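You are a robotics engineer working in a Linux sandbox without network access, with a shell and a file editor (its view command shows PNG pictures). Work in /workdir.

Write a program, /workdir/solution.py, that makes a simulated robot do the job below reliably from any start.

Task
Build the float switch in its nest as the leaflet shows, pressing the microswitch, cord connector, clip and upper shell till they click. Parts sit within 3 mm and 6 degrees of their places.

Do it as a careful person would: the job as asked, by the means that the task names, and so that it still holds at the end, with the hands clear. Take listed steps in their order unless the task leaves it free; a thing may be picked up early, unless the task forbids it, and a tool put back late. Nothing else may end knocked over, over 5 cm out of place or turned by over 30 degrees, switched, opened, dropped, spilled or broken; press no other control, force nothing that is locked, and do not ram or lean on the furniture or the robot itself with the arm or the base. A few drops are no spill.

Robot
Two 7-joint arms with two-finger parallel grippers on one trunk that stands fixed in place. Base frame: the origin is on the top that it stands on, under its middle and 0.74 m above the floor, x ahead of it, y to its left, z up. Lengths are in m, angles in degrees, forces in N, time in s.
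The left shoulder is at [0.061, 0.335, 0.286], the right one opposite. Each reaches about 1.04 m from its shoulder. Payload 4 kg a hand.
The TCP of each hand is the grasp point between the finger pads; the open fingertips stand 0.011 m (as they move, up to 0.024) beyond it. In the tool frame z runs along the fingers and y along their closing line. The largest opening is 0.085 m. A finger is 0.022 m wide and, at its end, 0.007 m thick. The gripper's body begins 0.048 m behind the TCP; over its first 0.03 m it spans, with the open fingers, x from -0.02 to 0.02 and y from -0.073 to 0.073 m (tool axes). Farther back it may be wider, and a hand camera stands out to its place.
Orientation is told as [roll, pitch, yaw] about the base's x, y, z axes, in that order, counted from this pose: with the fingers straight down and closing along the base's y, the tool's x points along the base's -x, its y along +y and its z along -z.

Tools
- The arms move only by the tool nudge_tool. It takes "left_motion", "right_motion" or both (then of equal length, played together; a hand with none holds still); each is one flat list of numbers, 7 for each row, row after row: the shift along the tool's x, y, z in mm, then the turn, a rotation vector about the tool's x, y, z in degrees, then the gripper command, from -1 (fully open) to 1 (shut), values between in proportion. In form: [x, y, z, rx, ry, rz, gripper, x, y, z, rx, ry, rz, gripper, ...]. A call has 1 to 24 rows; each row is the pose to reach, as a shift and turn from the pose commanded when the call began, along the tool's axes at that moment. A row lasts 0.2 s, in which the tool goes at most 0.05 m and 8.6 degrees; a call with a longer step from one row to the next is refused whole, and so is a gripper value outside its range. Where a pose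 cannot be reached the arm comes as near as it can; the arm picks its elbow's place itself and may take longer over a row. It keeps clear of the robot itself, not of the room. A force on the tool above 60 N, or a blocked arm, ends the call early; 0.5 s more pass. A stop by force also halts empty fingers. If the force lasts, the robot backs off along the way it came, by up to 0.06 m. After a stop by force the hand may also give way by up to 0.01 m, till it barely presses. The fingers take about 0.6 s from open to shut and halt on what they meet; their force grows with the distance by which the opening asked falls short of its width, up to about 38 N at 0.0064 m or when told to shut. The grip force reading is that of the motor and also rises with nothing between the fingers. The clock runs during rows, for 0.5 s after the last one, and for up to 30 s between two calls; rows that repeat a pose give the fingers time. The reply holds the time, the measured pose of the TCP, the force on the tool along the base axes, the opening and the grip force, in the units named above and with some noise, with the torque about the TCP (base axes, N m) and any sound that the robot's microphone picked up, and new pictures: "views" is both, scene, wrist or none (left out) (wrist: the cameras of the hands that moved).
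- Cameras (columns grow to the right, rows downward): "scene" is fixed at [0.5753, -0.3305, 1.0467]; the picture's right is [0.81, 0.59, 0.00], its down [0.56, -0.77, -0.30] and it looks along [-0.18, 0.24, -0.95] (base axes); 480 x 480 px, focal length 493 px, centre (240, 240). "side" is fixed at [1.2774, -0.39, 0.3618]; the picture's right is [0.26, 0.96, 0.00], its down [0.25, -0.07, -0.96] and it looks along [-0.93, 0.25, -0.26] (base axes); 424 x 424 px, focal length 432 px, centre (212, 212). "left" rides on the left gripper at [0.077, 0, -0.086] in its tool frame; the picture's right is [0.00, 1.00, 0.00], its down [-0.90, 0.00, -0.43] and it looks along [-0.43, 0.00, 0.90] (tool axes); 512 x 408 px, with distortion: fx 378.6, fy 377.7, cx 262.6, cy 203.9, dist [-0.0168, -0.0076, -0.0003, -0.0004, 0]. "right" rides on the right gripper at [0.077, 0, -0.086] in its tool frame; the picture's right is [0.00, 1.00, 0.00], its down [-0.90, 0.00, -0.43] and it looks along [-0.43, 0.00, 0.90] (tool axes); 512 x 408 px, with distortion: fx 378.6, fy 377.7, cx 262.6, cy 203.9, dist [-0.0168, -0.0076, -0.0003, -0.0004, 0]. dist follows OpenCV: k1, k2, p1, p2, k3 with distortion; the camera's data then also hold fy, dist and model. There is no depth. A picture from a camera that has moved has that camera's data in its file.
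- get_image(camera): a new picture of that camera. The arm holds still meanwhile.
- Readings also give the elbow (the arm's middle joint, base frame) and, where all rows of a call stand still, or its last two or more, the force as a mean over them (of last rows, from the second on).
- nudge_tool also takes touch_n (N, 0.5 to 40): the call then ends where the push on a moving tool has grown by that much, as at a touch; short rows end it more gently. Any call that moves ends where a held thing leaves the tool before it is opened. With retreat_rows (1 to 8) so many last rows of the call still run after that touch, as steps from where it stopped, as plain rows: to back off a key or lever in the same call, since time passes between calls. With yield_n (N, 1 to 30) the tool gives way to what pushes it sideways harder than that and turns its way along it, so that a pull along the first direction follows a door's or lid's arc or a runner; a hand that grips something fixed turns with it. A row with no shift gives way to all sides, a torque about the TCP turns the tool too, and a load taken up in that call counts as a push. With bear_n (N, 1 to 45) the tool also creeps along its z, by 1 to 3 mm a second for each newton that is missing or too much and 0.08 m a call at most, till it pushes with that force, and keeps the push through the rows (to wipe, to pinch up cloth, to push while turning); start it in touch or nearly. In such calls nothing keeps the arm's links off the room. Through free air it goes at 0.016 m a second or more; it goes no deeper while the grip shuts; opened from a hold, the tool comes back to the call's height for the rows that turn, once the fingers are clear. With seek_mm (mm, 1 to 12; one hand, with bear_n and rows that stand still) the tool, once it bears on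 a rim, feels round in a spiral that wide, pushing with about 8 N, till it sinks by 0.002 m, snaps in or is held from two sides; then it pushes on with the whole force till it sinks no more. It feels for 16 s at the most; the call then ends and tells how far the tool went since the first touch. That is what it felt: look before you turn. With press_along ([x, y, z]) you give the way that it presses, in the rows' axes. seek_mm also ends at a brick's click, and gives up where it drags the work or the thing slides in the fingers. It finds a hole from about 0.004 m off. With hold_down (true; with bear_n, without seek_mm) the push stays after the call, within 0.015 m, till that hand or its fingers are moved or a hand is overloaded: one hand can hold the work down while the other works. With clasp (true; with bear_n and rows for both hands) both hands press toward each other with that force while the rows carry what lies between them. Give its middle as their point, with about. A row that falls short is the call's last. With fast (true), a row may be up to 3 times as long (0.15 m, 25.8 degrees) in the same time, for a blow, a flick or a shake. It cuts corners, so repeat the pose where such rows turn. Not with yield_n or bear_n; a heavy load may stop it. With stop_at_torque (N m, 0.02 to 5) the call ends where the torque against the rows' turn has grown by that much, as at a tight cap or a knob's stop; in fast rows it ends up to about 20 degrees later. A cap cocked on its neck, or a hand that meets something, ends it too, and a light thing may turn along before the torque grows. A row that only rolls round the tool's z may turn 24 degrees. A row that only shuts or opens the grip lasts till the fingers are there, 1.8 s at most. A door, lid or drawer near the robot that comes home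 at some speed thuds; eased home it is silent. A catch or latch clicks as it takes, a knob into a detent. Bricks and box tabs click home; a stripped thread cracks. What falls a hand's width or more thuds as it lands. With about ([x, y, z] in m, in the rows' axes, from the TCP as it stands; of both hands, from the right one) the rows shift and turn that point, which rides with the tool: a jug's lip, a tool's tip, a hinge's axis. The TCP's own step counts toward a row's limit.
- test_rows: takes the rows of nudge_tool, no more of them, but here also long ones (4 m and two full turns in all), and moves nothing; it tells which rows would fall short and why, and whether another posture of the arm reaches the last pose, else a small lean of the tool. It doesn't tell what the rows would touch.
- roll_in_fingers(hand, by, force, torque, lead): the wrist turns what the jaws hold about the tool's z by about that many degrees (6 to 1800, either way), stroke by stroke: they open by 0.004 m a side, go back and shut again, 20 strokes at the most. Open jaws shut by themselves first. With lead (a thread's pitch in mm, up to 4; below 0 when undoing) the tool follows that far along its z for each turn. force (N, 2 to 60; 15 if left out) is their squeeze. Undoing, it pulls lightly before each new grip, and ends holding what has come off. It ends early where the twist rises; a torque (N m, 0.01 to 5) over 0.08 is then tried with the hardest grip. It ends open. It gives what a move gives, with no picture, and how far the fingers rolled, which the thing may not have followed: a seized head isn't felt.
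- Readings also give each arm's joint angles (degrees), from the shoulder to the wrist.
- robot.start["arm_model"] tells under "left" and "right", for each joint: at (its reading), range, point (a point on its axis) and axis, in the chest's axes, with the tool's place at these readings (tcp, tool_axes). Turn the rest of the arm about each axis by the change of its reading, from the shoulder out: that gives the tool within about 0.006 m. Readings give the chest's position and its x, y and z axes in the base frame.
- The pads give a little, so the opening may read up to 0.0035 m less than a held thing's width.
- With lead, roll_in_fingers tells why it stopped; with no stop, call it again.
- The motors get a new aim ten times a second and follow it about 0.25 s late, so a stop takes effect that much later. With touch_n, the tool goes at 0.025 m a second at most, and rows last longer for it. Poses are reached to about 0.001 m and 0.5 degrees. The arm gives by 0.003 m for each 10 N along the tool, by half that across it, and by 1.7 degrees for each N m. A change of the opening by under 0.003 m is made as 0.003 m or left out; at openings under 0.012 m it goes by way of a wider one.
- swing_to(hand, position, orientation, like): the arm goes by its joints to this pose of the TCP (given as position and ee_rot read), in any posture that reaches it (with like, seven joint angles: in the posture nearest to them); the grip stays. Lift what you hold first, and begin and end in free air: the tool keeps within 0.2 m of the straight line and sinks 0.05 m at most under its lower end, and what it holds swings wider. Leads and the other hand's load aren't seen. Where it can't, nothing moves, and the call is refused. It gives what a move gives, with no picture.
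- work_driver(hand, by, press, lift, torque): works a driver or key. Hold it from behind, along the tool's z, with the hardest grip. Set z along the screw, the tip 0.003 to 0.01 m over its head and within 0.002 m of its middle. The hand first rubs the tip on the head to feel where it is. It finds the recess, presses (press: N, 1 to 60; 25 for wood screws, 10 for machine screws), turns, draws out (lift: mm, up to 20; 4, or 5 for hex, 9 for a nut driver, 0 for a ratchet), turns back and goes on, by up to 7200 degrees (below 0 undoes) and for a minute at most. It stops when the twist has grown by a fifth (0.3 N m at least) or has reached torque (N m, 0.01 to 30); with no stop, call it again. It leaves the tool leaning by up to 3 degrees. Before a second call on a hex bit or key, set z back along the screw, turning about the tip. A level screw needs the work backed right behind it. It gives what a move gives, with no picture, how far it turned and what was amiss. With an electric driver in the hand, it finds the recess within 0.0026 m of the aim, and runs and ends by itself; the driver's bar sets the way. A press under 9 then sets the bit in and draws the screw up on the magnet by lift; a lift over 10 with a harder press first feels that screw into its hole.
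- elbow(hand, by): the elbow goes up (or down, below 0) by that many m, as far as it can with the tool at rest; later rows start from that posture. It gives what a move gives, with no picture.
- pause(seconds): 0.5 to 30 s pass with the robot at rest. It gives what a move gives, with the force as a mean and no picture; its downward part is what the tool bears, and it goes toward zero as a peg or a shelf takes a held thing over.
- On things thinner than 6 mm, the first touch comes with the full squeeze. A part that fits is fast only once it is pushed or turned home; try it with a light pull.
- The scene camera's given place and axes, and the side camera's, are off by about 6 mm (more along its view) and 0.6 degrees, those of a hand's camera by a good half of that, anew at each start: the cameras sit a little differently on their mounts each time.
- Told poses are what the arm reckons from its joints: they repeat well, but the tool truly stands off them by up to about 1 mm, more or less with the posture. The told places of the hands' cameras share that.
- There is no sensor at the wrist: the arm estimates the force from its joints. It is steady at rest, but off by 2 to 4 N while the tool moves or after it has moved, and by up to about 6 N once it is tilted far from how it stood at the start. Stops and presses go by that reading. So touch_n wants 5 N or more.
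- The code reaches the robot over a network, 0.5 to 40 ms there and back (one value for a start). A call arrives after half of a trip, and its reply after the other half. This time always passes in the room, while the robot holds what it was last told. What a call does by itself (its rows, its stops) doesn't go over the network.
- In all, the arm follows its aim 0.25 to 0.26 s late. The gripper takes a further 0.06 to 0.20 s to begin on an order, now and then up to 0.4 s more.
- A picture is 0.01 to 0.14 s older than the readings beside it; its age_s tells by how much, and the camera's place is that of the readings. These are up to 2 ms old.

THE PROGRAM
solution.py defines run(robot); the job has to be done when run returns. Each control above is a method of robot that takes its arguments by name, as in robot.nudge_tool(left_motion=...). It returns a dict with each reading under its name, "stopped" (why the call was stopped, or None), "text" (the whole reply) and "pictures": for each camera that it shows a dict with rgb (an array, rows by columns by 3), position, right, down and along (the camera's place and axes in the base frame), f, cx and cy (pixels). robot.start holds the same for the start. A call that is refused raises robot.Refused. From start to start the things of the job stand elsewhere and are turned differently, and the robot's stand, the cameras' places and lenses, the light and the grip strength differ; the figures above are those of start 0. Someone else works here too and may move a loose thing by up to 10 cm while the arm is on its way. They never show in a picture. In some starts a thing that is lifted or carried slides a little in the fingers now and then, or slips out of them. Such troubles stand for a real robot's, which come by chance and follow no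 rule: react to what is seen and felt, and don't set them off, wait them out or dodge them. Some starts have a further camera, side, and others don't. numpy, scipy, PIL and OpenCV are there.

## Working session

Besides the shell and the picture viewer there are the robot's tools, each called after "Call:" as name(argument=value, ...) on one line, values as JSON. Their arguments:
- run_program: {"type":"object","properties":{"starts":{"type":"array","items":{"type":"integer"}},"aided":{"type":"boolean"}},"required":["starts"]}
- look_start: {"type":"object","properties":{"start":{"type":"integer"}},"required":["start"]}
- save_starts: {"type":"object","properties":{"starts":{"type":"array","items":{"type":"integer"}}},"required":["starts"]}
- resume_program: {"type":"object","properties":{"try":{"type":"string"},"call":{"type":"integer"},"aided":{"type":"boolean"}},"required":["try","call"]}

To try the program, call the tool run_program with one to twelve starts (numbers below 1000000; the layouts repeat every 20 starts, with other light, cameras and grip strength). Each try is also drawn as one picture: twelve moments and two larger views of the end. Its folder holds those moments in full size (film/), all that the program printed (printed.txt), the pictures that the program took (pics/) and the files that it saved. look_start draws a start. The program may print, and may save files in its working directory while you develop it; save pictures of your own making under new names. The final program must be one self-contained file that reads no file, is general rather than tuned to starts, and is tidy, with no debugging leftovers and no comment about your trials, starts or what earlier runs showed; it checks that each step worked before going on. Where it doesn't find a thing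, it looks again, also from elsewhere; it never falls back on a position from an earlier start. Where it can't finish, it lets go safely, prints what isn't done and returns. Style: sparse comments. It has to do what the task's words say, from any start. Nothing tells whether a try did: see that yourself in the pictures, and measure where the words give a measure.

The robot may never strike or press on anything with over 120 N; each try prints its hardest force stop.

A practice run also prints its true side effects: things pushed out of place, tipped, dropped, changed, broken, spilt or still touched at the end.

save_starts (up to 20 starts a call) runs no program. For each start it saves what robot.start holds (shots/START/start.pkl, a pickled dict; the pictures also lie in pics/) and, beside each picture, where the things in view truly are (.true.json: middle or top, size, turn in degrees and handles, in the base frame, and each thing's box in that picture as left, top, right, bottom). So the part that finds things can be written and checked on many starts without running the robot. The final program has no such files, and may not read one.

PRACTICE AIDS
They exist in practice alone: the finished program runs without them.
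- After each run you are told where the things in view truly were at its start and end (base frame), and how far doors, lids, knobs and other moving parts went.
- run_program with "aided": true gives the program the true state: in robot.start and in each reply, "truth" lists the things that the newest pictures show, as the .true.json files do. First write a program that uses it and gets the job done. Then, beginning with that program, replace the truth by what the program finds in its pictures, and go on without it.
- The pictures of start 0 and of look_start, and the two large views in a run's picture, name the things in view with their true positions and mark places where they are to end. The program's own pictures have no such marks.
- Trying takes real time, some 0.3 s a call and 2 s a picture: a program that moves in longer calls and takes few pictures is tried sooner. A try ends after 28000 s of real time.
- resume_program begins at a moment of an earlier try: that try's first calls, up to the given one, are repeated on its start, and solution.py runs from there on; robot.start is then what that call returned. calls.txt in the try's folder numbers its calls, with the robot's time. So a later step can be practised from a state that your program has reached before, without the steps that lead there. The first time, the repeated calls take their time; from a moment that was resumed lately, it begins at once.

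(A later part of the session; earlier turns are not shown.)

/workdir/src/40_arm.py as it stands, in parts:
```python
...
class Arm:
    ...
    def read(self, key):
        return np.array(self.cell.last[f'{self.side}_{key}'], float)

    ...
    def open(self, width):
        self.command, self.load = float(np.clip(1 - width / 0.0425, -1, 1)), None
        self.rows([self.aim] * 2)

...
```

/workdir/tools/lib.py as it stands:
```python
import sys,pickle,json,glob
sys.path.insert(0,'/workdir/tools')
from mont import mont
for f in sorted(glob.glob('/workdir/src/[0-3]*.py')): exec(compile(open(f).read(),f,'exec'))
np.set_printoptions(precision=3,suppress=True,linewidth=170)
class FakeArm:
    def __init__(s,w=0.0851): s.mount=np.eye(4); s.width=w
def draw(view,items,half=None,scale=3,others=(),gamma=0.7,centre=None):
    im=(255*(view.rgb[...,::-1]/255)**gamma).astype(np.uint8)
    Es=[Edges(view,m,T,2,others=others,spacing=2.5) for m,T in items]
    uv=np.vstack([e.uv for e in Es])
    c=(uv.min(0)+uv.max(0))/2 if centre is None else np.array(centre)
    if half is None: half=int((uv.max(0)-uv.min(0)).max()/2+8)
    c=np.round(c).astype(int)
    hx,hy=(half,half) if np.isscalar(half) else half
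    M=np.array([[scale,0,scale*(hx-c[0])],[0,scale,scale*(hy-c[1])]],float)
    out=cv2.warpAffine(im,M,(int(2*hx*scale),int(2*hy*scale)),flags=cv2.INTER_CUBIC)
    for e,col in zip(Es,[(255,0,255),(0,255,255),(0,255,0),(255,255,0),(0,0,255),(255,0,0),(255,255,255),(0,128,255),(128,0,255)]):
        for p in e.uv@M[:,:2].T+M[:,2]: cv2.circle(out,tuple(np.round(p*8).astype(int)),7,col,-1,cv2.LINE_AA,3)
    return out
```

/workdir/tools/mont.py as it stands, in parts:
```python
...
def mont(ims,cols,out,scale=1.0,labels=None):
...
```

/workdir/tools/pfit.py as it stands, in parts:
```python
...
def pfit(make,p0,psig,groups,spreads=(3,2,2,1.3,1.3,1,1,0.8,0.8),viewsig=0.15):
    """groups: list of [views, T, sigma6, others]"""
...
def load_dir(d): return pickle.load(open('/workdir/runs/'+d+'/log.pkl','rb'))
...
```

View /tmp/m.png

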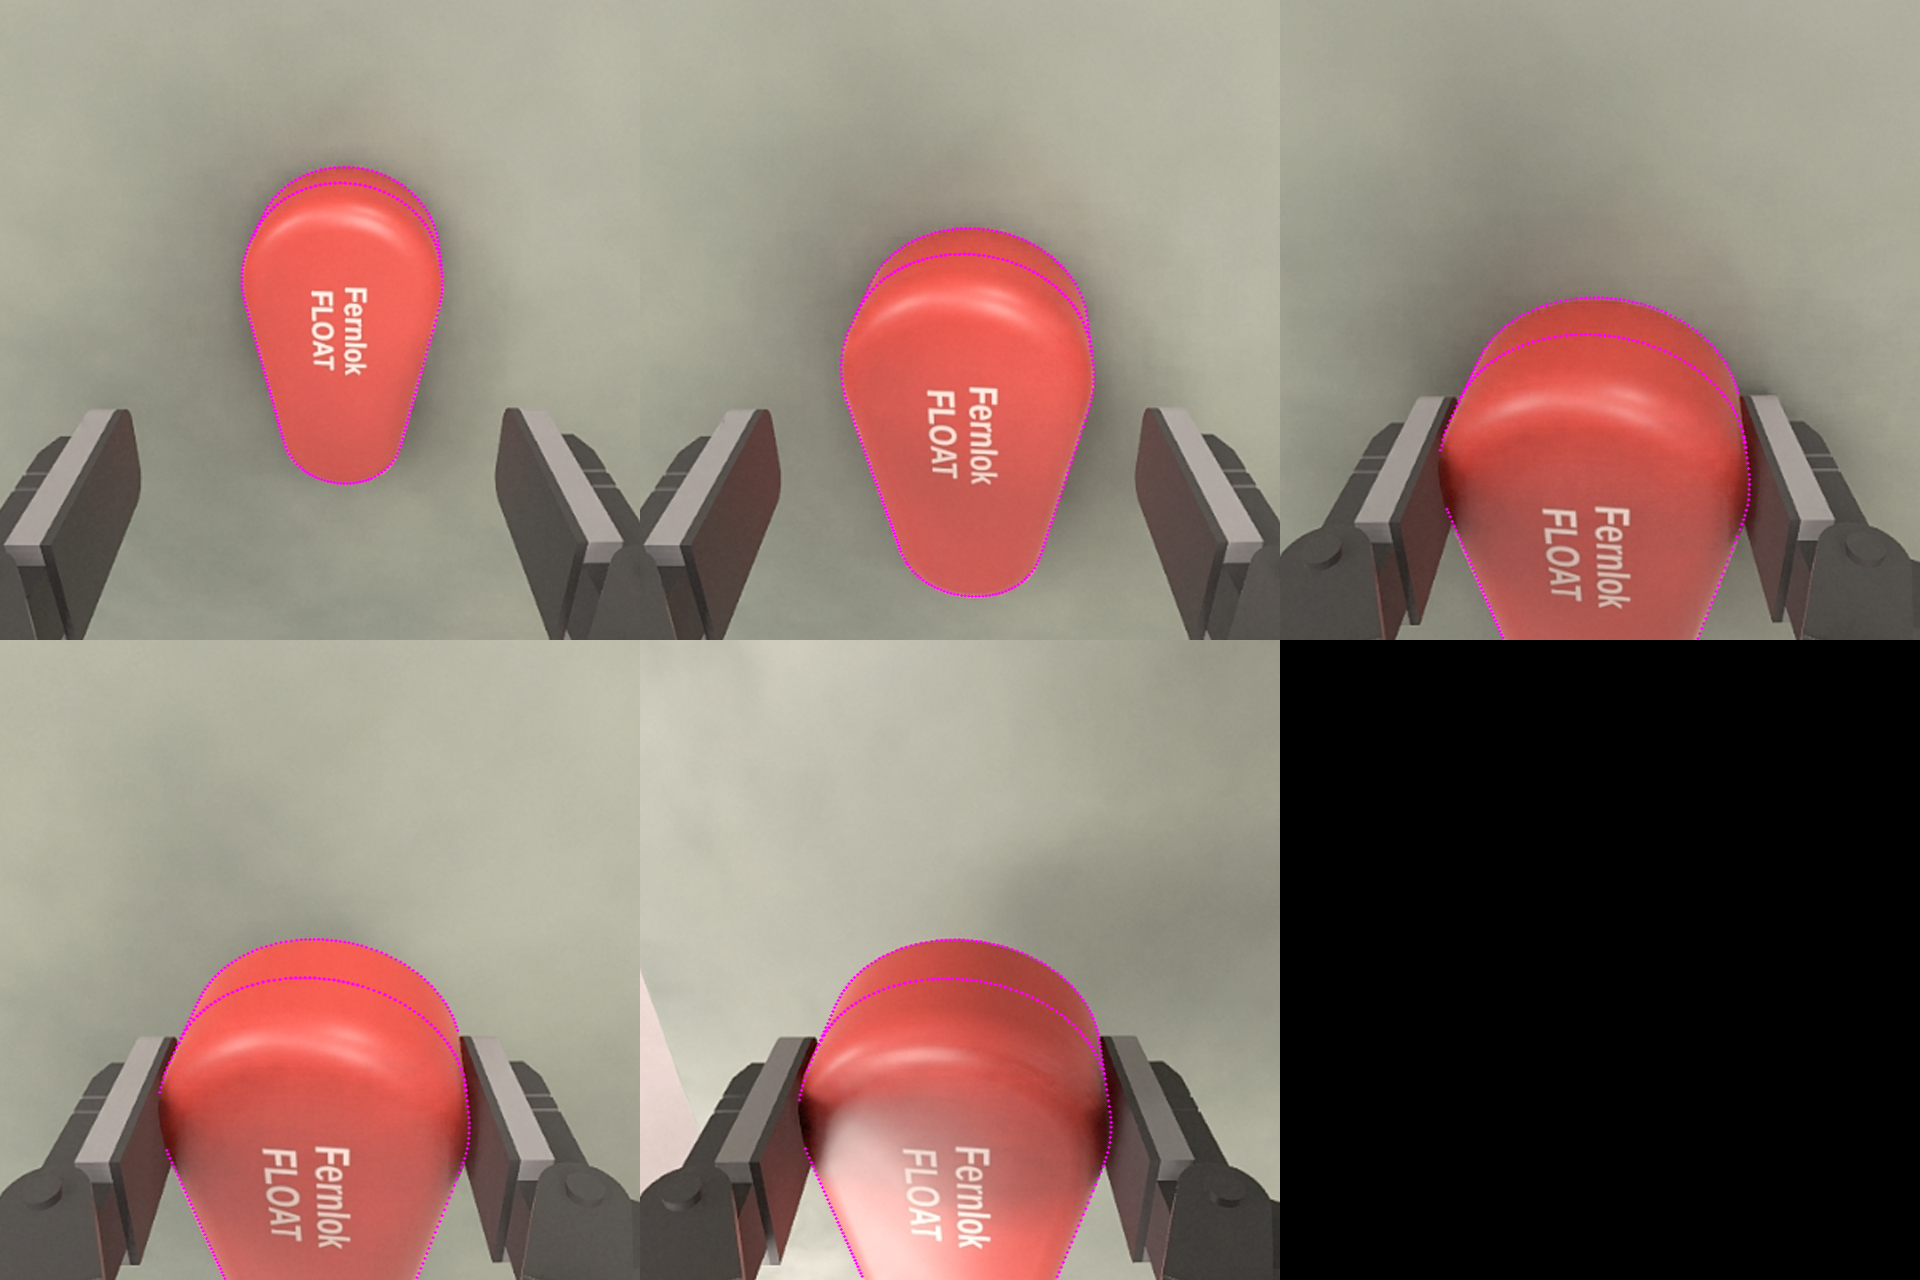

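```bash
cd /workdir && sed -n '/===== microswitch/,/===== cord/p' runs/022_start11/notes.txt | cut -c1-170 | head -40; sed -n '/===== clip/,/===== upper/p' runs/022_start19/notes.txt | cut -c1-170 | head -32; sed -n '/===== ball cage/,$p' runs/022_start20/notes.txt | cut -c1-170 | head -24; python3 - <<'E'
exec(open('/workdir/tools/pfit.py').read())
start,log=load_dir('022_start20'); ims=[]
for i in range(114,134):
    k,a,o=log[i]
    t=[t for t in o.get('truth',[]) or [] if t['name']=='ball cage']
    print(i,k,o.get('time'),o.get('right_position'),o.get('right_width'),t)
    if k=='get_image': ims.append(o['pictures'][a['camera']]['rgb'][...,::-1].copy())
mont(ims[:8],4,'/tmp/m.png')
E
```

```text
===== microswitch 88.6 65
recognise microswitch 0.677 (488.7 62.6 -0.1 | 0.0 -0.0 -57.8) colour 0.798
grasp (0, 0) True right width 0.028 lie None
track (487.7 63.5 -0.1 | 0.0 -0.0 -57.3) 0.753
track (487.5 63.5 -0.3 | -0.0 0.0 -57.8) 0.706
gripped (487.1 63.1 -0.3 | 0.1 0.2 -57.2) 0.585 width 0.028 in hand (-0.0 -0.1 -0.2 | 0.0 0.1 0.7)
in hand (0.7 0.0 -0.9 | 0.0 -0.1 -0.2) kept 0.792 free 0.828 px 0.288 0.028
in hand (1.2 -0.0 -1.4 | -0.0 -3.1 0.0) kept 0.553 free 0.737 px 1.584 0.028
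nest moved (-0.5 0.6 -1.6 | 0.0 -0.0 -0.1) 0.92 / lower shell (0.2 -0.2 0.0 | -0.0 0.0 0.1) 0.77
hover error (0.4 -0.5 43.0 | 0.2 -0.1 -0.1)
in hand (0.6 -0.1 -0.4 | -0.0 -3.9 0.0) kept 0.507 free 0.67 px 1.833 0.028
nest moved (0.4 -0.2 -0.0 | 0.0 -0.0 0.0) 0.90 / lower shell (0.2 -0.2 0.1 | -0.0 0.0 0.1) 0.71
hover error (-0.3 0.0 9.8 | 0.2 -0.1 -0.1)
   [nudge_tool t=119.2] stopped in row 12 (right hand): the force on the tool changed by as much as was asked; the commanded pose now lies on the row's line, as far along
in hand (0.3 -0.1 0.1 | -0.0 -3.8 -0.0) kept 0.522 free 0.721 px 1.803 0.028
SLID (0.3 -0.1 0.1 | -0.0 -3.8 -0.0) kept 0.522 free 0.721 px 1.803 TRUE c(22.9 -0.6 18.1) yaw -1 tilt 0 z [0.019, 0.03]
down (-0.3 -0.3 2.5 | 0.1 -3.8 -0.2) [2.1 0.2 2. ] proud 3.213
in hand (0.4 0.0 -0.9 | 0.0 0.6 0.1) kept 0.659 free 0.709 px 0.522 0.028
nest moved (-0.4 0.1 -0.1 | 0.0 -0.0 -0.0) 0.88 / lower shell (0.0 -0.2 0.1 | -0.0 0.0 -0.3) 0.71
hover error (0.5 0.1 14.2 | 0.2 -3.9 0.2)
in hand (0.1 -0.0 -0.2 | -0.0 -0.1 0.0) kept 0.73 free 0.72 px 0.102 0.028
nest moved (-0.1 -0.1 -0.1 | 0.0 -0.0 0.0) 0.89 / lower shell (0.1 -0.2 0.1 | -0.0 0.0 -0.3) 0.70
hover error (-0.3 0.1 9.8 | -0.1 -0.0 -0.3)
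   [nudge_tool t=125.3] stopped in row 12 (right hand): the force on the tool changed by as much as was asked; the commanded pose now lies on the row's line, as far along
in hand (-0.1 -0.0 0.1 | 0.0 0.2 0.0) kept 0.73 free 0.73 px 0.091 0.028
down (-0.3 0.4 2.8 | -0.2 0.0 -0.3) [-0.6  1.4  4.8] proud 2.869
nest moved (0.3 0.3 0.2 | 0.0 -0.0 -0.0) 0.88 / lower shell (-0.1 0.2 0.1 | -0.0 -0.0 -0.2) 0.77
built microswitch (-0.1 -0.1 1.8 | 0.5 -1.0 0.1) 0.704 TRUE c(22.2 -0.9 18.1) yaw -1 tilt 0 z [0.019, 0.03]
   [nudge_tool t=133.8] stopped in row 12 (right hand): the force on the tool changed by as much as was asked; the commanded pose now lies on the row's line, as far along
press touch (-0.1 0.6 -0.6 | 0.2 -0.1 0.5) [-0.1  2.3  1.5]
push 0.01 [-0.3  2.  18.8] (0.1 0.9 -0.3 | -0.2 -0.7 0.5)
   [nudge_tool t=136.4] heard: snap
push 0.013 [ 0.5  1.1 23.1] (0.5 0.7 0.6 | -0.3 -0.8 0.5)
nest moved (-0.2 -0.1 -0.1 | -0.0 -0.0 0.0) 0.89 / lower shell (-0.6 0.1 0.1 | -0.0 -0.0 -0.3) 0.74
built microswitch (0.0 -0.1 0.8 | -0.2 -1.7 0.2) 0.681 TRUE c(21.3 -0.8 16.2) yaw 0 tilt 0 z [0.018, 0.029]
===== cord connector 140.9 105
===== clip 226.3 169
recognise clip 0.795 (230.5 -9.5 -0.0 | 0.0 0.0 25.6) colour 0.097
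grasp (0, 0) True left width 0.033 lie None
track (230.6 -9.8 0.0 | 0.0 0.0 25.6) 0.816
track (230.5 -9.4 -0.2 | 0.0 0.0 25.6) 0.833
gripped (230.3 -9.1 -0.2 | -0.2 0.0 25.7) 0.787 width 0.033 in hand (-0.1 -0.0 -0.1 | 0.0 0.0 0.1)
in hand (-0.2 0.0 -0.2 | 0.0 0.1 0.0) kept 0.755 free 0.763 px 0.167 0.033
in hand (-0.0 0.0 -0.0 | -0.0 0.1 -0.1) kept 0.753 free 0.751 px 0.156 0.033
nest moved (-0.4 -0.4 0.2 | 0.0 0.0 0.0) 0.96 / lower shell (0.0 0.3 0.0 | -0.0 0.0 0.2) 0.78 / ball cage (0.1 -0.4 0.0 | -0.0 -0.0 -0.7) 0.71
hover error (0.1 0.5 40.9 | -0.2 -0.0 0.3)
in hand (0.0 0.0 0.0 | -0.0 0.0 -0.1) kept 0.769 free 0.773 px 0.165 0.033
nest moved (0.4 0.2 -0.2 | 0.0 0.0 -0.0) 0.88 / lower shell (0.0 0.2 0.0 | -0.0 -0.0 0.4) 0.71 / ball cage (0.0 -0.3 0.0 | -0.0 -0.0 -0.8) 0.55
hover error (-0.1 0.2 13.2 | -0.2 -0.1 0.1)
   [nudge_tool t=253.1] stopped in row 14 (left hand): the force on the tool changed by as much as was asked; the commanded pose now lies on the row's line, as far along 
in hand (0.1 0.0 0.1 | 0.0 -0.1 -0.1) kept 0.762 free 0.766 px 0.174 0.033
down (0.7 -0.9 6.7 | -0.2 -0.4 0.2) [-0.1 -1.5  2.8] proud 6.871
in hand (0.0 0.0 -0.0 | -0.0 0.1 -0.1) kept 0.767 free 0.77 px 0.151 0.033
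nest moved (-0.2 0.1 -0.1 | 0.0 0.0 -0.0) 0.90 / lower shell (0.0 0.2 0.0 | -0.0 -0.0 0.4) 0.74 / ball cage (0.1 -0.3 0.0 | -0.0 -0.0 -0.9) 0.63
hover error (0.1 0.4 17.3 | -0.2 0.1 0.3)
in hand (0.0 0.0 0.0 | -0.0 0.0 -0.1) kept 0.766 free 0.771 px 0.165 0.033
nest moved (0.3 -0.1 0.1 | 0.0 0.0 0.0) 0.90 / lower shell (-0.0 0.2 0.0 | -0.0 -0.0 0.4) 0.71 / ball cage (0.1 -0.2 0.0 | -0.0 -0.0 -0.9) 0.52
hover error (-0.3 0.2 12.5 | -0.2 0.1 0.3)
in hand (0.1 0.0 0.0 | 0.0 -0.2 -0.1) kept 0.76 free 0.768 px 0.252 0.033
down (0.6 -0.3 1.3 | -0.2 0.0 -0.2) [0.5 0.2 6. ] proud 1.337
nest moved (-0.3 0.1 -0.0 | 0.0 0.0 0.0) 0.94 / lower shell (0.1 0.2 0.1 | -0.0 0.0 0.3) 0.73 / ball cage (0.2 -0.3 0.0 | 0.0 0.0 -0.9) 0.33
built clip (0.7 -0.3 1.4 | 0.1 -0.2 -0.2) 0.824 TRUE c(-18.3 -1.3 25.2) yaw -1 tilt 0 z [0.025, 0.041]
   [nudge_tool t=268.9] stopped in row 13 (left hand): the force on the tool changed by as much as was asked; the commanded pose now lies on the row's line, as far along 
press touch (0.2 0.6 -0.4 | -0.5 0.2 -0.0) [-0.6 -1.2  4. ]
push 0.01 [ 0.7 -2.5 15.9] (-0.6 0.3 0.2 | -1.0 0.8 0.0)
   [nudge_tool t=271.6] heard: snap
push 0.013 [ 0.4 -1.2 18.6] (-0.7 0.2 1.2 | -1.1 0.8 -0.1)
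nest moved (0.2 -0.1 0.1 | 0.0 0.0 -0.0) 0.95 / lower shell (0.0 0.2 0.0 | -0.0 0.0 0.3) 0.71 / ball cage (0.3 -0.1 -0.0 | -0.0 0.0 -0.9) 0.26
===== ball cage 160.0 110
recognise ball cage 0.741 (260.0 -36.9 -0.0 | 0.0 -0.0 13.1) colour 1.987
grasp (0, 0) True right width 0.027 lie None
track (259.9 -37.0 0.2 | -0.0 0.0 13.1) 0.685
track (259.8 -37.0 -0.4 | 0.0 0.0 13.1) 0.636
gripped (260.0 -36.4 -0.4 | 0.1 -0.0 13.0) 0.627 width 0.027 in hand (0.7 0.0 -0.7 | -0.0 0.0 -0.0)
   [nudge_tool t=173.1] stopped in row 4 (right hand): the held thing left the tool; the commanded pose is now the measured one
TROUBLE the ball cage slipped out of the fingers 173.1 121
===== ball cage 173.1 121
recognise ball cage 0.229 (300.8 -47.1 -0.0 | 0.0 0.0 -159.4) colour 4.334
recognise ball cage 0.013 (194.1 16.8 -0.0 | 0.0 -0.0 -47.3) colour 10.357
recognise ball cage 0.415 (297.3 -40.0 0.0 | -0.0 -0.0 -157.3) colour 5.761
grasp (0, 0) True left width 0.027 lie None
track (298.3 -42.4 -0.0 | -0.0 0.0 -157.0) 0.236
TROUBLE the ball cage is no longer there 190.1 132
===== ball cage 190.1 132
recognise ball cage 0.173 (297.7 -43.0 -0.0 | 0.0 0.0 -155.2) colour 2.916
recognise ball cage 0.056 (292.0 -10.1 0.0 | 0.0 0.0 115.6) colour 10.264
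recognise ball cage 0.24 (297.6 -40.2 -0.1 | 0.0 0.0 23.5) colour 5.978
recognise ball cage 0.007 (259.2 9.5 -0.0 | 0.0 -0.0 168.2) colour 8.996
recognise ball cage 0.197 (297.4 -40.4 -0.0 | 0.0 -0.0 23.2) colour 6.619
recognise ball cage 0.045 (348.1 -139.6 -0.0 | 0.0 0.0 -5.9) colour 8.932
recognise ball cage 0.238 (301.9 -49.0 0.0 | -0.0 0.0 -161.1) colour 2.207
recognise ball cage 0.012 (250.1 -160.4 0.0 | 0.0 0.0 -4.2) colour 9.697
114 get_image None None None [{'name': 'ball cage', 'centre': [0.26, -0.038, 0.008], 'size': [0.046, 0.027, 0.016], 'yaw': 13.0, 'tilt': 0, 'foot_top_z': [0.0, 0.016]}]
115 nudge_tool 168.2 [0.2599, -0.0384, 0.0457] 0.0429 [{'name': 'ball cage', 'centre': [0.26, -0.038, 0.008], 'size': [0.046, 0.027, 0.016], 'yaw': 13.0, 'tilt': 0, 'foot_top_z': [0.0, 0.016]}]
116 get_image None None None [{'name': 'ball cage', 'centre': [0.26, -0.038, 0.008], 'size': [0.046, 0.027, 0.016], 'yaw': 13.0, 'tilt': 0, 'foot_top_z': [0.0, 0.016]}]
117 nudge_tool 170.2 [0.2591, -0.0379, 0.0358] 0.0429 [{'name': 'ball cage', 'centre': [0.26, -0.038, 0.008], 'size': [0.046, 0.027, 0.016], 'yaw': 13.0, 'tilt': 0, 'foot_top_z': [0.0, 0.016]}]
118 nudge_tool 171.6 [0.2592, -0.0378, 0.0359] 0.027 [{'name': 'ball cage', 'centre': [0.26, -0.037, 0.008], 'size': [0.046, 0.027, 0.016], 'yaw': 13.0, 'tilt': 0, 'foot_top_z': [0.0, 0.016]}]
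119 get_image None None None [{'name': 'ball cage', 'centre': [0.26, -0.037, 0.008], 'size': [0.046, 0.027, 0.016], 'yaw': 13.0, 'tilt': 0, 'foot_top_z': [0.0, 0.016]}]
120 nudge_tool 173.1 [0.2596, -0.0382, 0.0904] 0.0 [{'name': 'ball cage', 'centre': [0.298, -0.044, 0.016], 'size': [0.046, 0.027, 0.016], 'yaw': 26.0, 'tilt': 83, 'foot_top_z': [0.001, 0.032]}]
121 nudge_tool 174.1 [0.2597, -0.038, 0.1048] 0.0 [{'name': 'ball cage', 'centre': [0.3, -0.044, 0.014], 'size': [0.046, 0.027, 0.016], 'yaw': 23.0, 'tilt': 90, 'foot_top_z': [0.0, 0.027]}]
122 swing_to 175.0 [0.248, -0.0411, 0.1216] 0.0 [{'name': 'ball cage', 'centre': [0.3, -0.044, 0.014], 'size': [0.046, 0.027, 0.016], 'yaw': 23.0, 'tilt': 90, 'foot_top_z': [0.0, 0.027]}]
123 nudge_tool 176.5 [0.248, -0.0411, 0.1213] 0.06 [{'name': 'ball cage', 'centre': [0.3, -0.044, 0.014], 'size': [0.046, 0.027, 0.016], 'yaw': 23.0, 'tilt': 90, 'foot_top_z': [0.0, 0.027]}]
124 get_image None None None [{'name': 'ball cage', 'centre': [0.3, -0.044, 0.014], 'size': [0.046, 0.027, 0.016], 'yaw': 23.0, 'tilt': 90, 'foot_top_z': [0.0, 0.027]}]
125 swing_to 182.4 [0.2288, -0.5702, 0.5598] 0.06 [{'name': 'ball cage', 'centre': [0.3, -0.044, 0.014], 'size': [0.046, 0.027, 0.016], 'yaw': 23.0, 'tilt': 90, 'foot_top_z': [0.0, 0.027]}]
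126 get_image None None None [{'name': 'ball cage', 'centre': [0.3, -0.044, 0.014], 'size': [0.046, 0.027, 0.016], 'yaw': 23.0, 'tilt': 90, 'foot_top_z': [0.0, 0.027]}]
127 swing_to 186.4 [0.2289, -0.5702, 0.5599] 0.06 [{'name': 'ball cage', 'centre': [0.3, -0.044, 0.014], 'size': [0.046, 0.027, 0.016], 'yaw': 23.0, 'tilt': 90, 'foot_top_z': [0.0, 0.027]}]
128 get_image None None None [{'name': 'ball cage', 'centre': [0.3, -0.044, 0.014], 'size': [0.046, 0.027, 0.016], 'yaw': 23.0, 'tilt': 90, 'foot_top_z': [0.0, 0.027]}]
129 swing_to 189.0 [0.2289, -0.5702, 0.5599] 0.06 [{'name': 'ball cage', 'centre': [0.3, -0.044, 0.014], 'size': [0.046, 0.027, 0.016], 'yaw': 23.0, 'tilt': 90, 'foot_top_z': [0.0, 0.027]}]
130 nudge_tool 190.1 [0.2289, -0.5702, 0.5599] 0.06 [{'name': 'ball cage', 'centre': [0.3, -0.044, 0.014], 'size': [0.046, 0.027, 0.016], 'yaw': 23.0, 'tilt': 90, 'foot_top_z': [0.0, 0.027]}]
131 get_image None None None [{'name': 'ball cage', 'centre': [0.3, -0.044, 0.014], 'size': [0.046, 0.027, 0.016], 'yaw': 23.0, 'tilt': 90, 'foot_top_z': [0.0, 0.027]}]
132 swing_to 191.1 [0.2289, -0.5702, 0.5599] 0.06 [{'name': 'ball cage', 'centre': [0.3, -0.044, 0.014], 'size': [0.046, 0.027, 0.016], 'yaw': 23.0, 'tilt': 90, 'foot_top_z': [0.0, 0.027]}]
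133 get_image None None None [{'name': 'ball cage', 'centre': [0.3, -0.044, 0.014], 'size': [0.046, 0.027, 0.016], 'yaw': 23.0, 'tilt': 90, 'foot_top_z': [0.0, 0.027]}]
```

View /tmp/m.png

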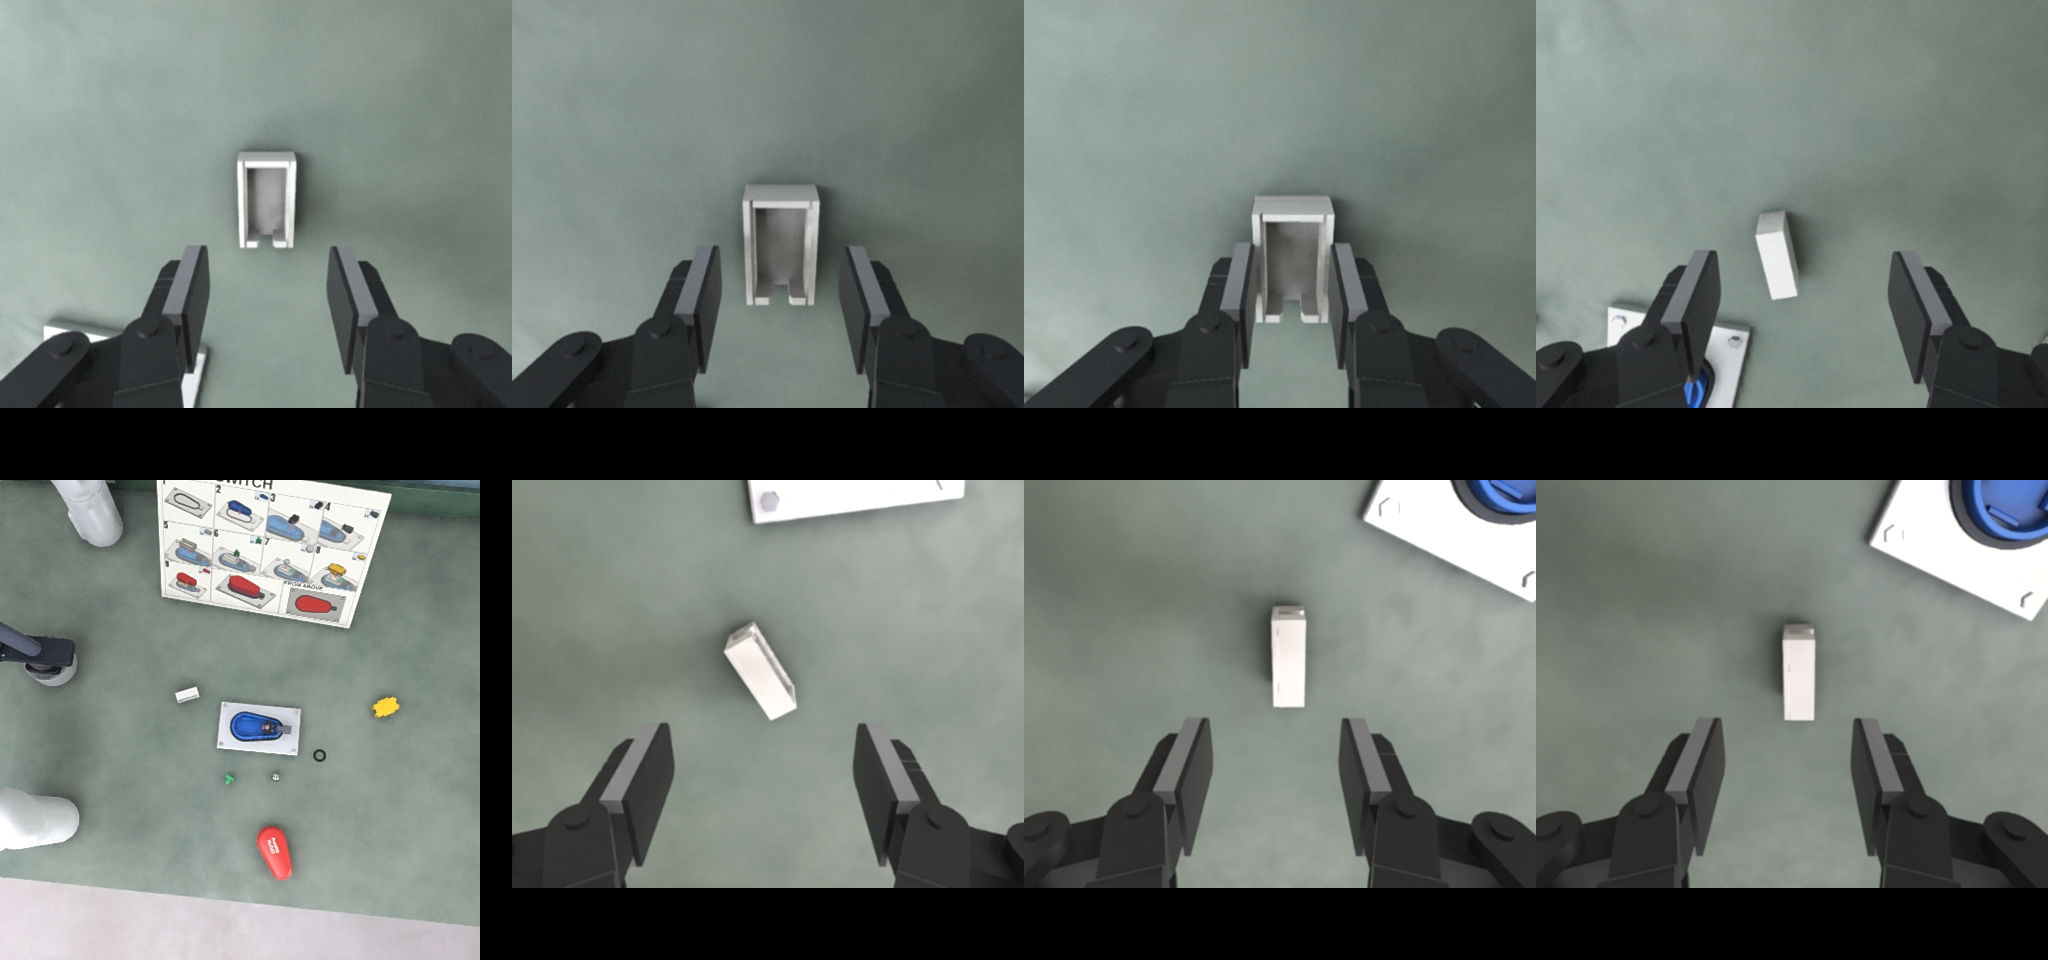

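```bash
cd /workdir && ls && wc -l src/* && cat src/10_head.py src/20_mesh.py src/25_parts.py
```

```text
pics
runs
shots
solution.py
src
src_009
src_014
src_020
start0
tools
view
   78 src/10_head.py
  124 src/20_mesh.py
  141 src/25_parts.py
  198 src/30_view.py
   95 src/35_chart.py
  329 src/40_arm.py
  309 src/50_cell.py
  367 src/60_build.py
 1641 total
"""Builds the float switch in its nest, in the leaflet's order.

Parts are found by colour, measured by fitting edge models to the hand cameras'
pictures, measured again in the fingers, set in and, where they snap, pressed
till the microphone reports the click.
"""
import collections
import functools
import itertools
import math

import cv2
import numpy as np
from scipy import ndimage
from scipy.spatial.transform import Rotation

MM = 0.001
UP = np.array([0.0, 0.0, 1.0])


class Trouble(Exception):
    """A step went wrong in a way that another attempt may mend."""


# ---------------------------------------------------------------- geometry

def frame(R=np.eye(3), p=(0, 0, 0)):
    T = np.eye(4)
    T[:3, :3], T[:3, 3] = R, p
    return T


def shift(x=0.0, y=0.0, z=0.0):
    return frame(p=(x, y, z))


def turn(x=0.0, y=0.0, z=0.0):
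    return frame(Rotation.from_euler('xyz', [x, y, z], degrees=True).as_matrix())


def inv(T):
    return frame(T[:3, :3].T, -T[:3, :3].T @ T[:3, 3])


def apply(T, pts):
    return np.asarray(pts) @ T[:3, :3].T + T[:3, 3]


def twist(v):
    return frame(Rotation.from_rotvec(v[3:]).as_matrix(), v[:3])


def rotvec(T):
    return Rotation.from_matrix(T[:3, :3]).as_rotvec(degrees=True)


def heading(T):
    return math.degrees(math.atan2(T[1, 0], T[0, 0]))


def lean(T):
    return math.degrees(math.acos(np.clip(T[2, 2], -1, 1)))


def upright(T, z=0.0):
    return shift(T[0, 3], T[1, 3], z) @ turn(z=heading(T))


def wrap(a):
    return (a + 180) % 360 - 180


def unit(v):
    return v / np.maximum(np.linalg.norm(v, axis=-1, keepdims=True), 1e-12)


DOWN = frame(np.diag([-1.0, 1.0, -1.0]))

# ---------------------------------------------------------------- shapes (mm)

def loft(rings, closed=False):
    """Vertices and faces of a solid through rings of points that run anticlockwise."""
    rings = np.asarray(rings, float)
    m, n = rings.shape[:2]
    faces = [[k * n + i, k * n + (i + 1) % n, (k + 1) % m * n + (i + 1) % n, (k + 1) % m * n + i]
             for k in range(m if closed else m - 1) for i in range(n)]
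    if not closed:
        faces += [list(range(n))[::-1], list(range((m - 1) * n, m * n))]
    return rings.reshape(-1, 3), faces


def level(outline, z):
    return np.c_[outline, np.full(len(outline), z)]


def oblong(x0, x1, y0, y1):
    return np.array([(x0, y0), (x1, y0), (x1, y1), (x0, y1)], float)


def box(x0, x1, y0, y1, z0, z1):
    outline = oblong(x0, x1, *sorted((y0, y1)))
    return loft([level(outline, z0), level(outline, z1)])


def circle(x, y, r, n=16):
    a = np.arange(n) * 2 * np.pi / n
    return np.c_[x + r * np.cos(a), y + r * np.sin(a)]


def rounded_box(x0, x1, y0, y1, z0, z1, r):
    a = np.radians(np.arange(4) * 30)
    corners = oblong(x0 + r, x1 - r, y0 + r, y1 - r)

    def outline(s):
        return np.vstack([c + s * np.c_[np.cos(a + (k + 2) * np.pi / 2), np.sin(a + (k + 2) * np.pi / 2)]
                          for k, c in enumerate(corners)])
    return loft([level(outline(max(r * np.sin(t), 0.01)), z0 + r - r * np.cos(t)) for t in a]
                + [level(outline(max(r * np.cos(t), 0.01)), z1 - r + r * np.sin(t)) for t in a])


def egg(shape, grow=0.0, notch=0.0):
    """Outline round two circles, from the narrow end; with a notch it is left open there."""
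    xa, ra, xb, rb = shape
    flank = math.acos((ra - rb) / (xb - xa))
    ra, rb = ra + grow, rb + grow
    small = np.linspace(math.asin(notch / rb) if notch else flank / 15, flank, 8)
    large = np.linspace(flank, 2 * np.pi - flank, 25)
    upper = np.c_[xb + rb * np.cos(small), rb * np.sin(small)]
    return np.vstack([upper, np.c_[xa + ra * np.cos(large), ra * np.sin(large)], upper[::-1] * [1, -1]])


def wall(shape, profile, notch=0.0):
    """A profile of (outward offset, height) swept along an egg."""
    rings = np.array([level(egg(shape, g, notch), z) for g, z in profile])
    return loft(rings.transpose(1, 0, 2)[:, ::-1], closed=not notch)


class Model:
    """The faces and edges of some solids."""

    def __init__(self, solids):
        vertices, triangles, edges, normals = [], [], [], []
        for v, faces in solids:
            first, sides = sum(map(len, vertices)), {}
            vertices.append(v * MM)
            for f in faces:
                normal = unit(np.cross(v[f], np.roll(v[f], -1, axis=0)).sum(0))
                triangles += [(first + f[0], first + a, first + b) for a, b in zip(f[1:], f[2:])]
                for a, b in zip(f, f[1:] + f[:1]):
                    sides.setdefault((first + min(a, b), first + max(a, b)), []).append(normal)
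            edges += list(sides)
            normals += list(sides.values())
        self.blocks, self.vertices, self.triangles = vertices, np.vstack(vertices), np.array(triangles)
        self.edges, self.normals = np.array(edges), np.array(normals)
        self.sharp = (self.normals[:, 0] * self.normals[:, 1]).sum(1) < 0.8
        self.low, self.high = self.vertices.min(0), self.vertices.max(0)
        self.middle = (self.low + self.high) / 2

    def faces(self, T):
        return apply(T, self.vertices)[self.triangles]

    def outline(self, eye, spacing):
        """Points along the creases and outlines that face the eye, and their directions."""
        a, b = self.vertices[self.edges.T]
        front = np.einsum('eki,ei->ek', self.normals, eye - a) > 0
        live = np.flatnonzero((front[:, 0] != front[:, 1]) | (self.sharp & front.all(1)))
        seen = np.linalg.norm(np.cross(b - a, unit(eye - a))[live], axis=1)
        counts = np.round(seen / spacing + 0.1).astype(int)
        index = np.repeat(live, counts)
        share = np.concatenate([(np.arange(n) + 0.5) / n for n in counts] + [[]])
        return a[index] + share[:, None] * (b - a)[index], unit(b - a)[index]


class MirrorBall(Model):
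    """A polished ball shows its outline and, more clearly, the horizon that it mirrors."""

    def __init__(self, radius):
        self.radius = radius * MM
        super().__init__([loft([level(circle(0, 0, radius * math.sin(a), 12), radius * (1 - math.cos(a)))
                                for a in np.linspace(0.1, np.pi - 0.1, 9)])])

    def outline(self, eye, spacing):
        sight = unit(eye - self.middle)
        side = unit(np.cross(sight, [0.1, 1, 0]))
        ring = circle(0, 0, 1, max(12, int(5 * self.radius / spacing)))
        curves = [ring @ [side, np.cross(sight, side)], unit(sight + level(ring, -0.03))]
        along = [unit(np.roll(c, -1, axis=0) - np.roll(c, 1, axis=0)) for c in curves]
        return self.middle + self.radius * np.vstack(curves), np.vstack(along)


def hidden(eye, pts, faces, slack=0.0004):
    """Which points have a face between them and the eye."""
    a, b, c = (faces - eye).transpose(1, 0, 2)
    normal = np.cross(b - a, c - a)
    offset = (normal * a).sum(1)
    near = offset < 0
    a, b, c, normal, offset = (x[near] for x in (a, b, c, normal, offset))
    reach = np.linalg.norm(pts - eye, axis=1)
    rays = (pts - eye) / reach[:, None]
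    inside = (rays @ np.cross(a, b).T < 0) & (rays @ np.cross(b, c).T < 0) & (rays @ np.cross(c, a).T < 0)
    return (inside & ((rays @ normal.T) * (reach - slack)[:, None] < offset)).any(1)

# ---------------------------------------------------------------- the job's things (mm)
# Each stands on z = 0 with +x toward the cord's end of the float.

SHELL = (-24.85, 26.35, 32.95, 17.9)
SIDES = (-1, 1)


def nest_solids():
    return [box(-79.6, 89.6, -49.7, 49.7, 0.2, 7.2), box(58, 70.7, -7.7, 7.7, 7.8, 13.5),
            wall(SHELL, [(0.7, 7.8), (6.15, 7.8), (6.15, 12.7), (2.15, 12.7), (0.7, 10.8)])]


def lower_shell_solids():
    solids = [wall(SHELL, [(-3, 0), (0, 0), (0, 13.8), (-3, 13.8)], notch=5),
              loft([level(egg(SHELL, -0.5), 0.1), level(egg(SHELL, -0.5), 3.9)]),
              box(15.2, 31, -12.85, 12.85, 3.9, 9.9), box(-44.4, -41.3, -8, 8, 3.9, 8.9)]
    for s in SIDES:
        solids += [box(-32.9, -6.9, s * 14, s * 17, 3.9, 8.9), box(5.7, 8.6, s * 5, s * 13, 3.9, 8.9),
                   loft([level(circle(26, s * 9.5, r, 12), z) for r, z in ((1.35, 9.9), (1.35, 15.3), (0.5, 17))])]
    return solids


def switch_solids():
    solids = [box(-7.85, 7.85, -13.85, 13.85, 0, 10.3), box(-10.4, -7.85, -2.9, 2.9, 2.7, 7.4)]
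    for s in SIDES:
        solids += [box(7.85, 12, s * 2.7, s * 7.3, 4, 4.8),
                   loft([level(circle(3, s * 9.45, 1.95, 10), z) for z in (9.3, 10.32)])]
    return solids


def connector_solids():
    sockets = [loft([np.insert(circle(s * 3.5, 8, 2.5, 10), 0, x, axis=1) for x in (14.5, 15.45)]) for s in SIDES]
    return [rounded_box(-2.55, 15, -7.9, 7.9, 0, 16, 1.8), box(-11.85, -2.6, -4.2, 4.2, 0, 16),
            box(-13.9, -11.85, -6.35, 6.35, 0, 16)] + sockets


def cage_solids():
    def flared(outline):
        return loft([level(outline(flare), z) for flare, z in ((0, 2.3), (0, 14.3), (1.1, 16))])
    solids = [box(-23, 23, -13.5, 13.5, 0, 2.3), flared(lambda f: oblong(-23, -19.5 - f, -11.1, 11.1))]
    for s in SIDES:
        solids += [flared(lambda f: oblong(-23, 23, *sorted((s * (10 + f), s * 13.5)))),
                   flared(lambda f: oblong(19.4, 23, *sorted((s * (3.6 + f), s * 10))))]
    return solids


def striker_solids():
    return [box(-7.35, -2.55, -9.1, 9.1, 0.2, 19.7), box(-2.55, 7.8, -2.95, 2.95, 0.2, 19.7)]


def clip_solids():
    solids = [box(-22.9, 22.9, -13.35, 13.35, 13.1, 15.6)]
    for s in SIDES:
        solids += [box(-12, 12, s * 13.9, s * 16.7, 0, 16), box(-22.9, 22.9, s * 10.4, s * 13.35, 4.5, 13.1),
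                   box(23.35, 26, s * 4.4, s * 10, 0, 16), box(-26, -23.35, s * 4.4, s * 10, 0, 16)]
    return solids


def upper_shell_solids():
    shape = (-24.9, 28.95, 32.8, 20.4)
    dome = [level(egg(shape, 7.8 * (math.cos(a) - 1)), 20 + 8.7 * math.sin(a)) for a in np.radians(range(0, 91, 15))]
    rim = [(-5.4, 4.2), (-1.4, 4.2), (-1.4, 0), (0, 0), (0, 13), (-5.4, 13)]
    return [wall(shape, rim, notch=4.9), loft([level(egg(shape), 13)] + dome)]


class Part:
    """A part: how it looks, how it is held and where it belongs.

    place is its x and z in the lower shell, grip the x of the fingertips and their usual and greatest height,
    colour its mean over a disc of radius core, press the x at which a part that snaps is pushed home,
    entry how far along x from its place it has the most room on the way down.
    """

    def __init__(self, name, model, place, grip, width, colour, core, press=None, entry=0, turns=(0,)):
        self.name, self.model, self.turns = name, model, turns
        self.place = shift(place[0] * MM, 0, place[1] * MM)
        self.grip_x, self.grip_z, self.grip_limit = np.multiply(grip, MM)
        self.width, self.core, self.entry, self.colour = width * MM, core * MM, entry * MM, np.array(colour)
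        self.press = None if press is None else np.array([press * MM, 0, model.high[2]])
        self.radius = np.linalg.norm(model.vertices[:, :2], axis=1).max()
        self.round = isinstance(model, MirrorBall)
        self.pose = self.spot = None
        self.loose, self.astray, self.misses = press is not None, False, 0

    def lose(self, spot):
        """From now on the part may lie anyhow, somewhere near a spot."""
        self.pose, self.spot, self.astray = None, spot * [1, 1, 0], True

    def mismatch(self, colour):
        strength = np.linalg.norm(self.colour[1:])
        slack = np.array([0.09 + 0.25 * strength, 0.015 + 0.22 * strength, 0.015 + 0.22 * strength])
        return (((colour - self.colour) / slack) ** 2).sum(-1)


def leaflet_parts():
    """The parts in the leaflet's order."""
    return [
        Part('lower shell', Model(lower_shell_solids()), (0, 0), (-24, 6.5, 10), 52, (-0.3, -0.5, 0.66), 17),
        Part('microswitch', Model(switch_solids()), (23, 10), (0, 5, 6.5), 28, (-0.42, 0.11, 0.07), 9, press=1),
        Part('cord connector', Model(connector_solids()), (56.3, 6), (8.5, 4, 11), 16, (-0.18, 0.05, 0.12), 7, press=-6, entry=-0.8),
        Part('ball cage', Model(cage_solids()), (-17.8, 4.2), (0, 10.8, 12), 27, (0.2, 0.08, 0.04), 14),
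        Part('striker', Model(striker_solids()), (3.8, 6.6), (-5, 14.5, 15.5), 18, (-0.25, -0.6, -0.32), 5, entry=-1.3),
        Part('steel ball', MirrorBall(9.5), (-21, 6.6), (0, 7, 8.3), 19, (0.25, 0.07, 0.08), 5, turns=range(0, 180, 20)),
        Part('clip', Model(clip_solids()), (-17.8, 16), (0, 5, 11), 33, (0.1, 0.27, -1.15), 12, press=0, turns=(0, 180)),
        Part('upper shell', Model(upper_shell_solids()), (0, 9.5), (-24, 6, 15), 57, (-0.05, 1.0, 0.03), 17, press=0)]


# ---------------------------------------------------------------- the gripper (mm, tool frame)

CAMERA = shift(0.0768, 0, -0.0861) @ turn(y=-25.49) @ turn(z=90)


def tip_reach(width):
    """How far the fingertips stand beyond the TCP at an opening (m)."""
    return math.sqrt(0.05715 ** 2 - (width / 2 - 0.0056) ** 2) - 0.03255


def pad_model(width):
    half, tip = width / 2 / MM, tip_reach(width) / MM
    a = np.radians(range(0, 91, 30))
    side = np.vstack([[(11, tip - 37.5)], np.c_[6 + 5 * np.cos(a), tip - 5 + 5 * np.sin(a)]])
    outline = np.vstack([side, side[::-1] * [-1, 1]])
    return Model([loft([np.insert(outline, 1, y, axis=1) for y in sorted((s * (half + y0), s * (half + y1)))[::-1]])
                  for s in SIDES for y0, y1 in ((0, 1.55), (1.55, 6.6))])


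def finger_model(width):
    """Blocks that cover the fingers, to tell what they hide."""
    half, tip = width / 2 / MM, tip_reach(width) / MM
    return Model([box(-x, x, s * half, s * (half + y), tip - z0, tip - z1) for s in SIDES
                  for x, y, z0, z1 in ((11, 6.6, 38, 0), (8, 15, 45, 6), (14, 42, 75, 39))])


def finger_points(width):
    """Points on the leading faces of the fingers."""
    half, tip = width / 2, tip_reach(width)
    return np.array([(x * MM, s * (half + y * MM), tip - z * MM) for s in SIDES
                     for xs, ys, z in ((11, (0, 6.6), 0), (8, (11, 15), 7), (14, (20, 31, 42), 39))
                     for x in np.linspace(-xs, xs, 5) for y in ys])
```

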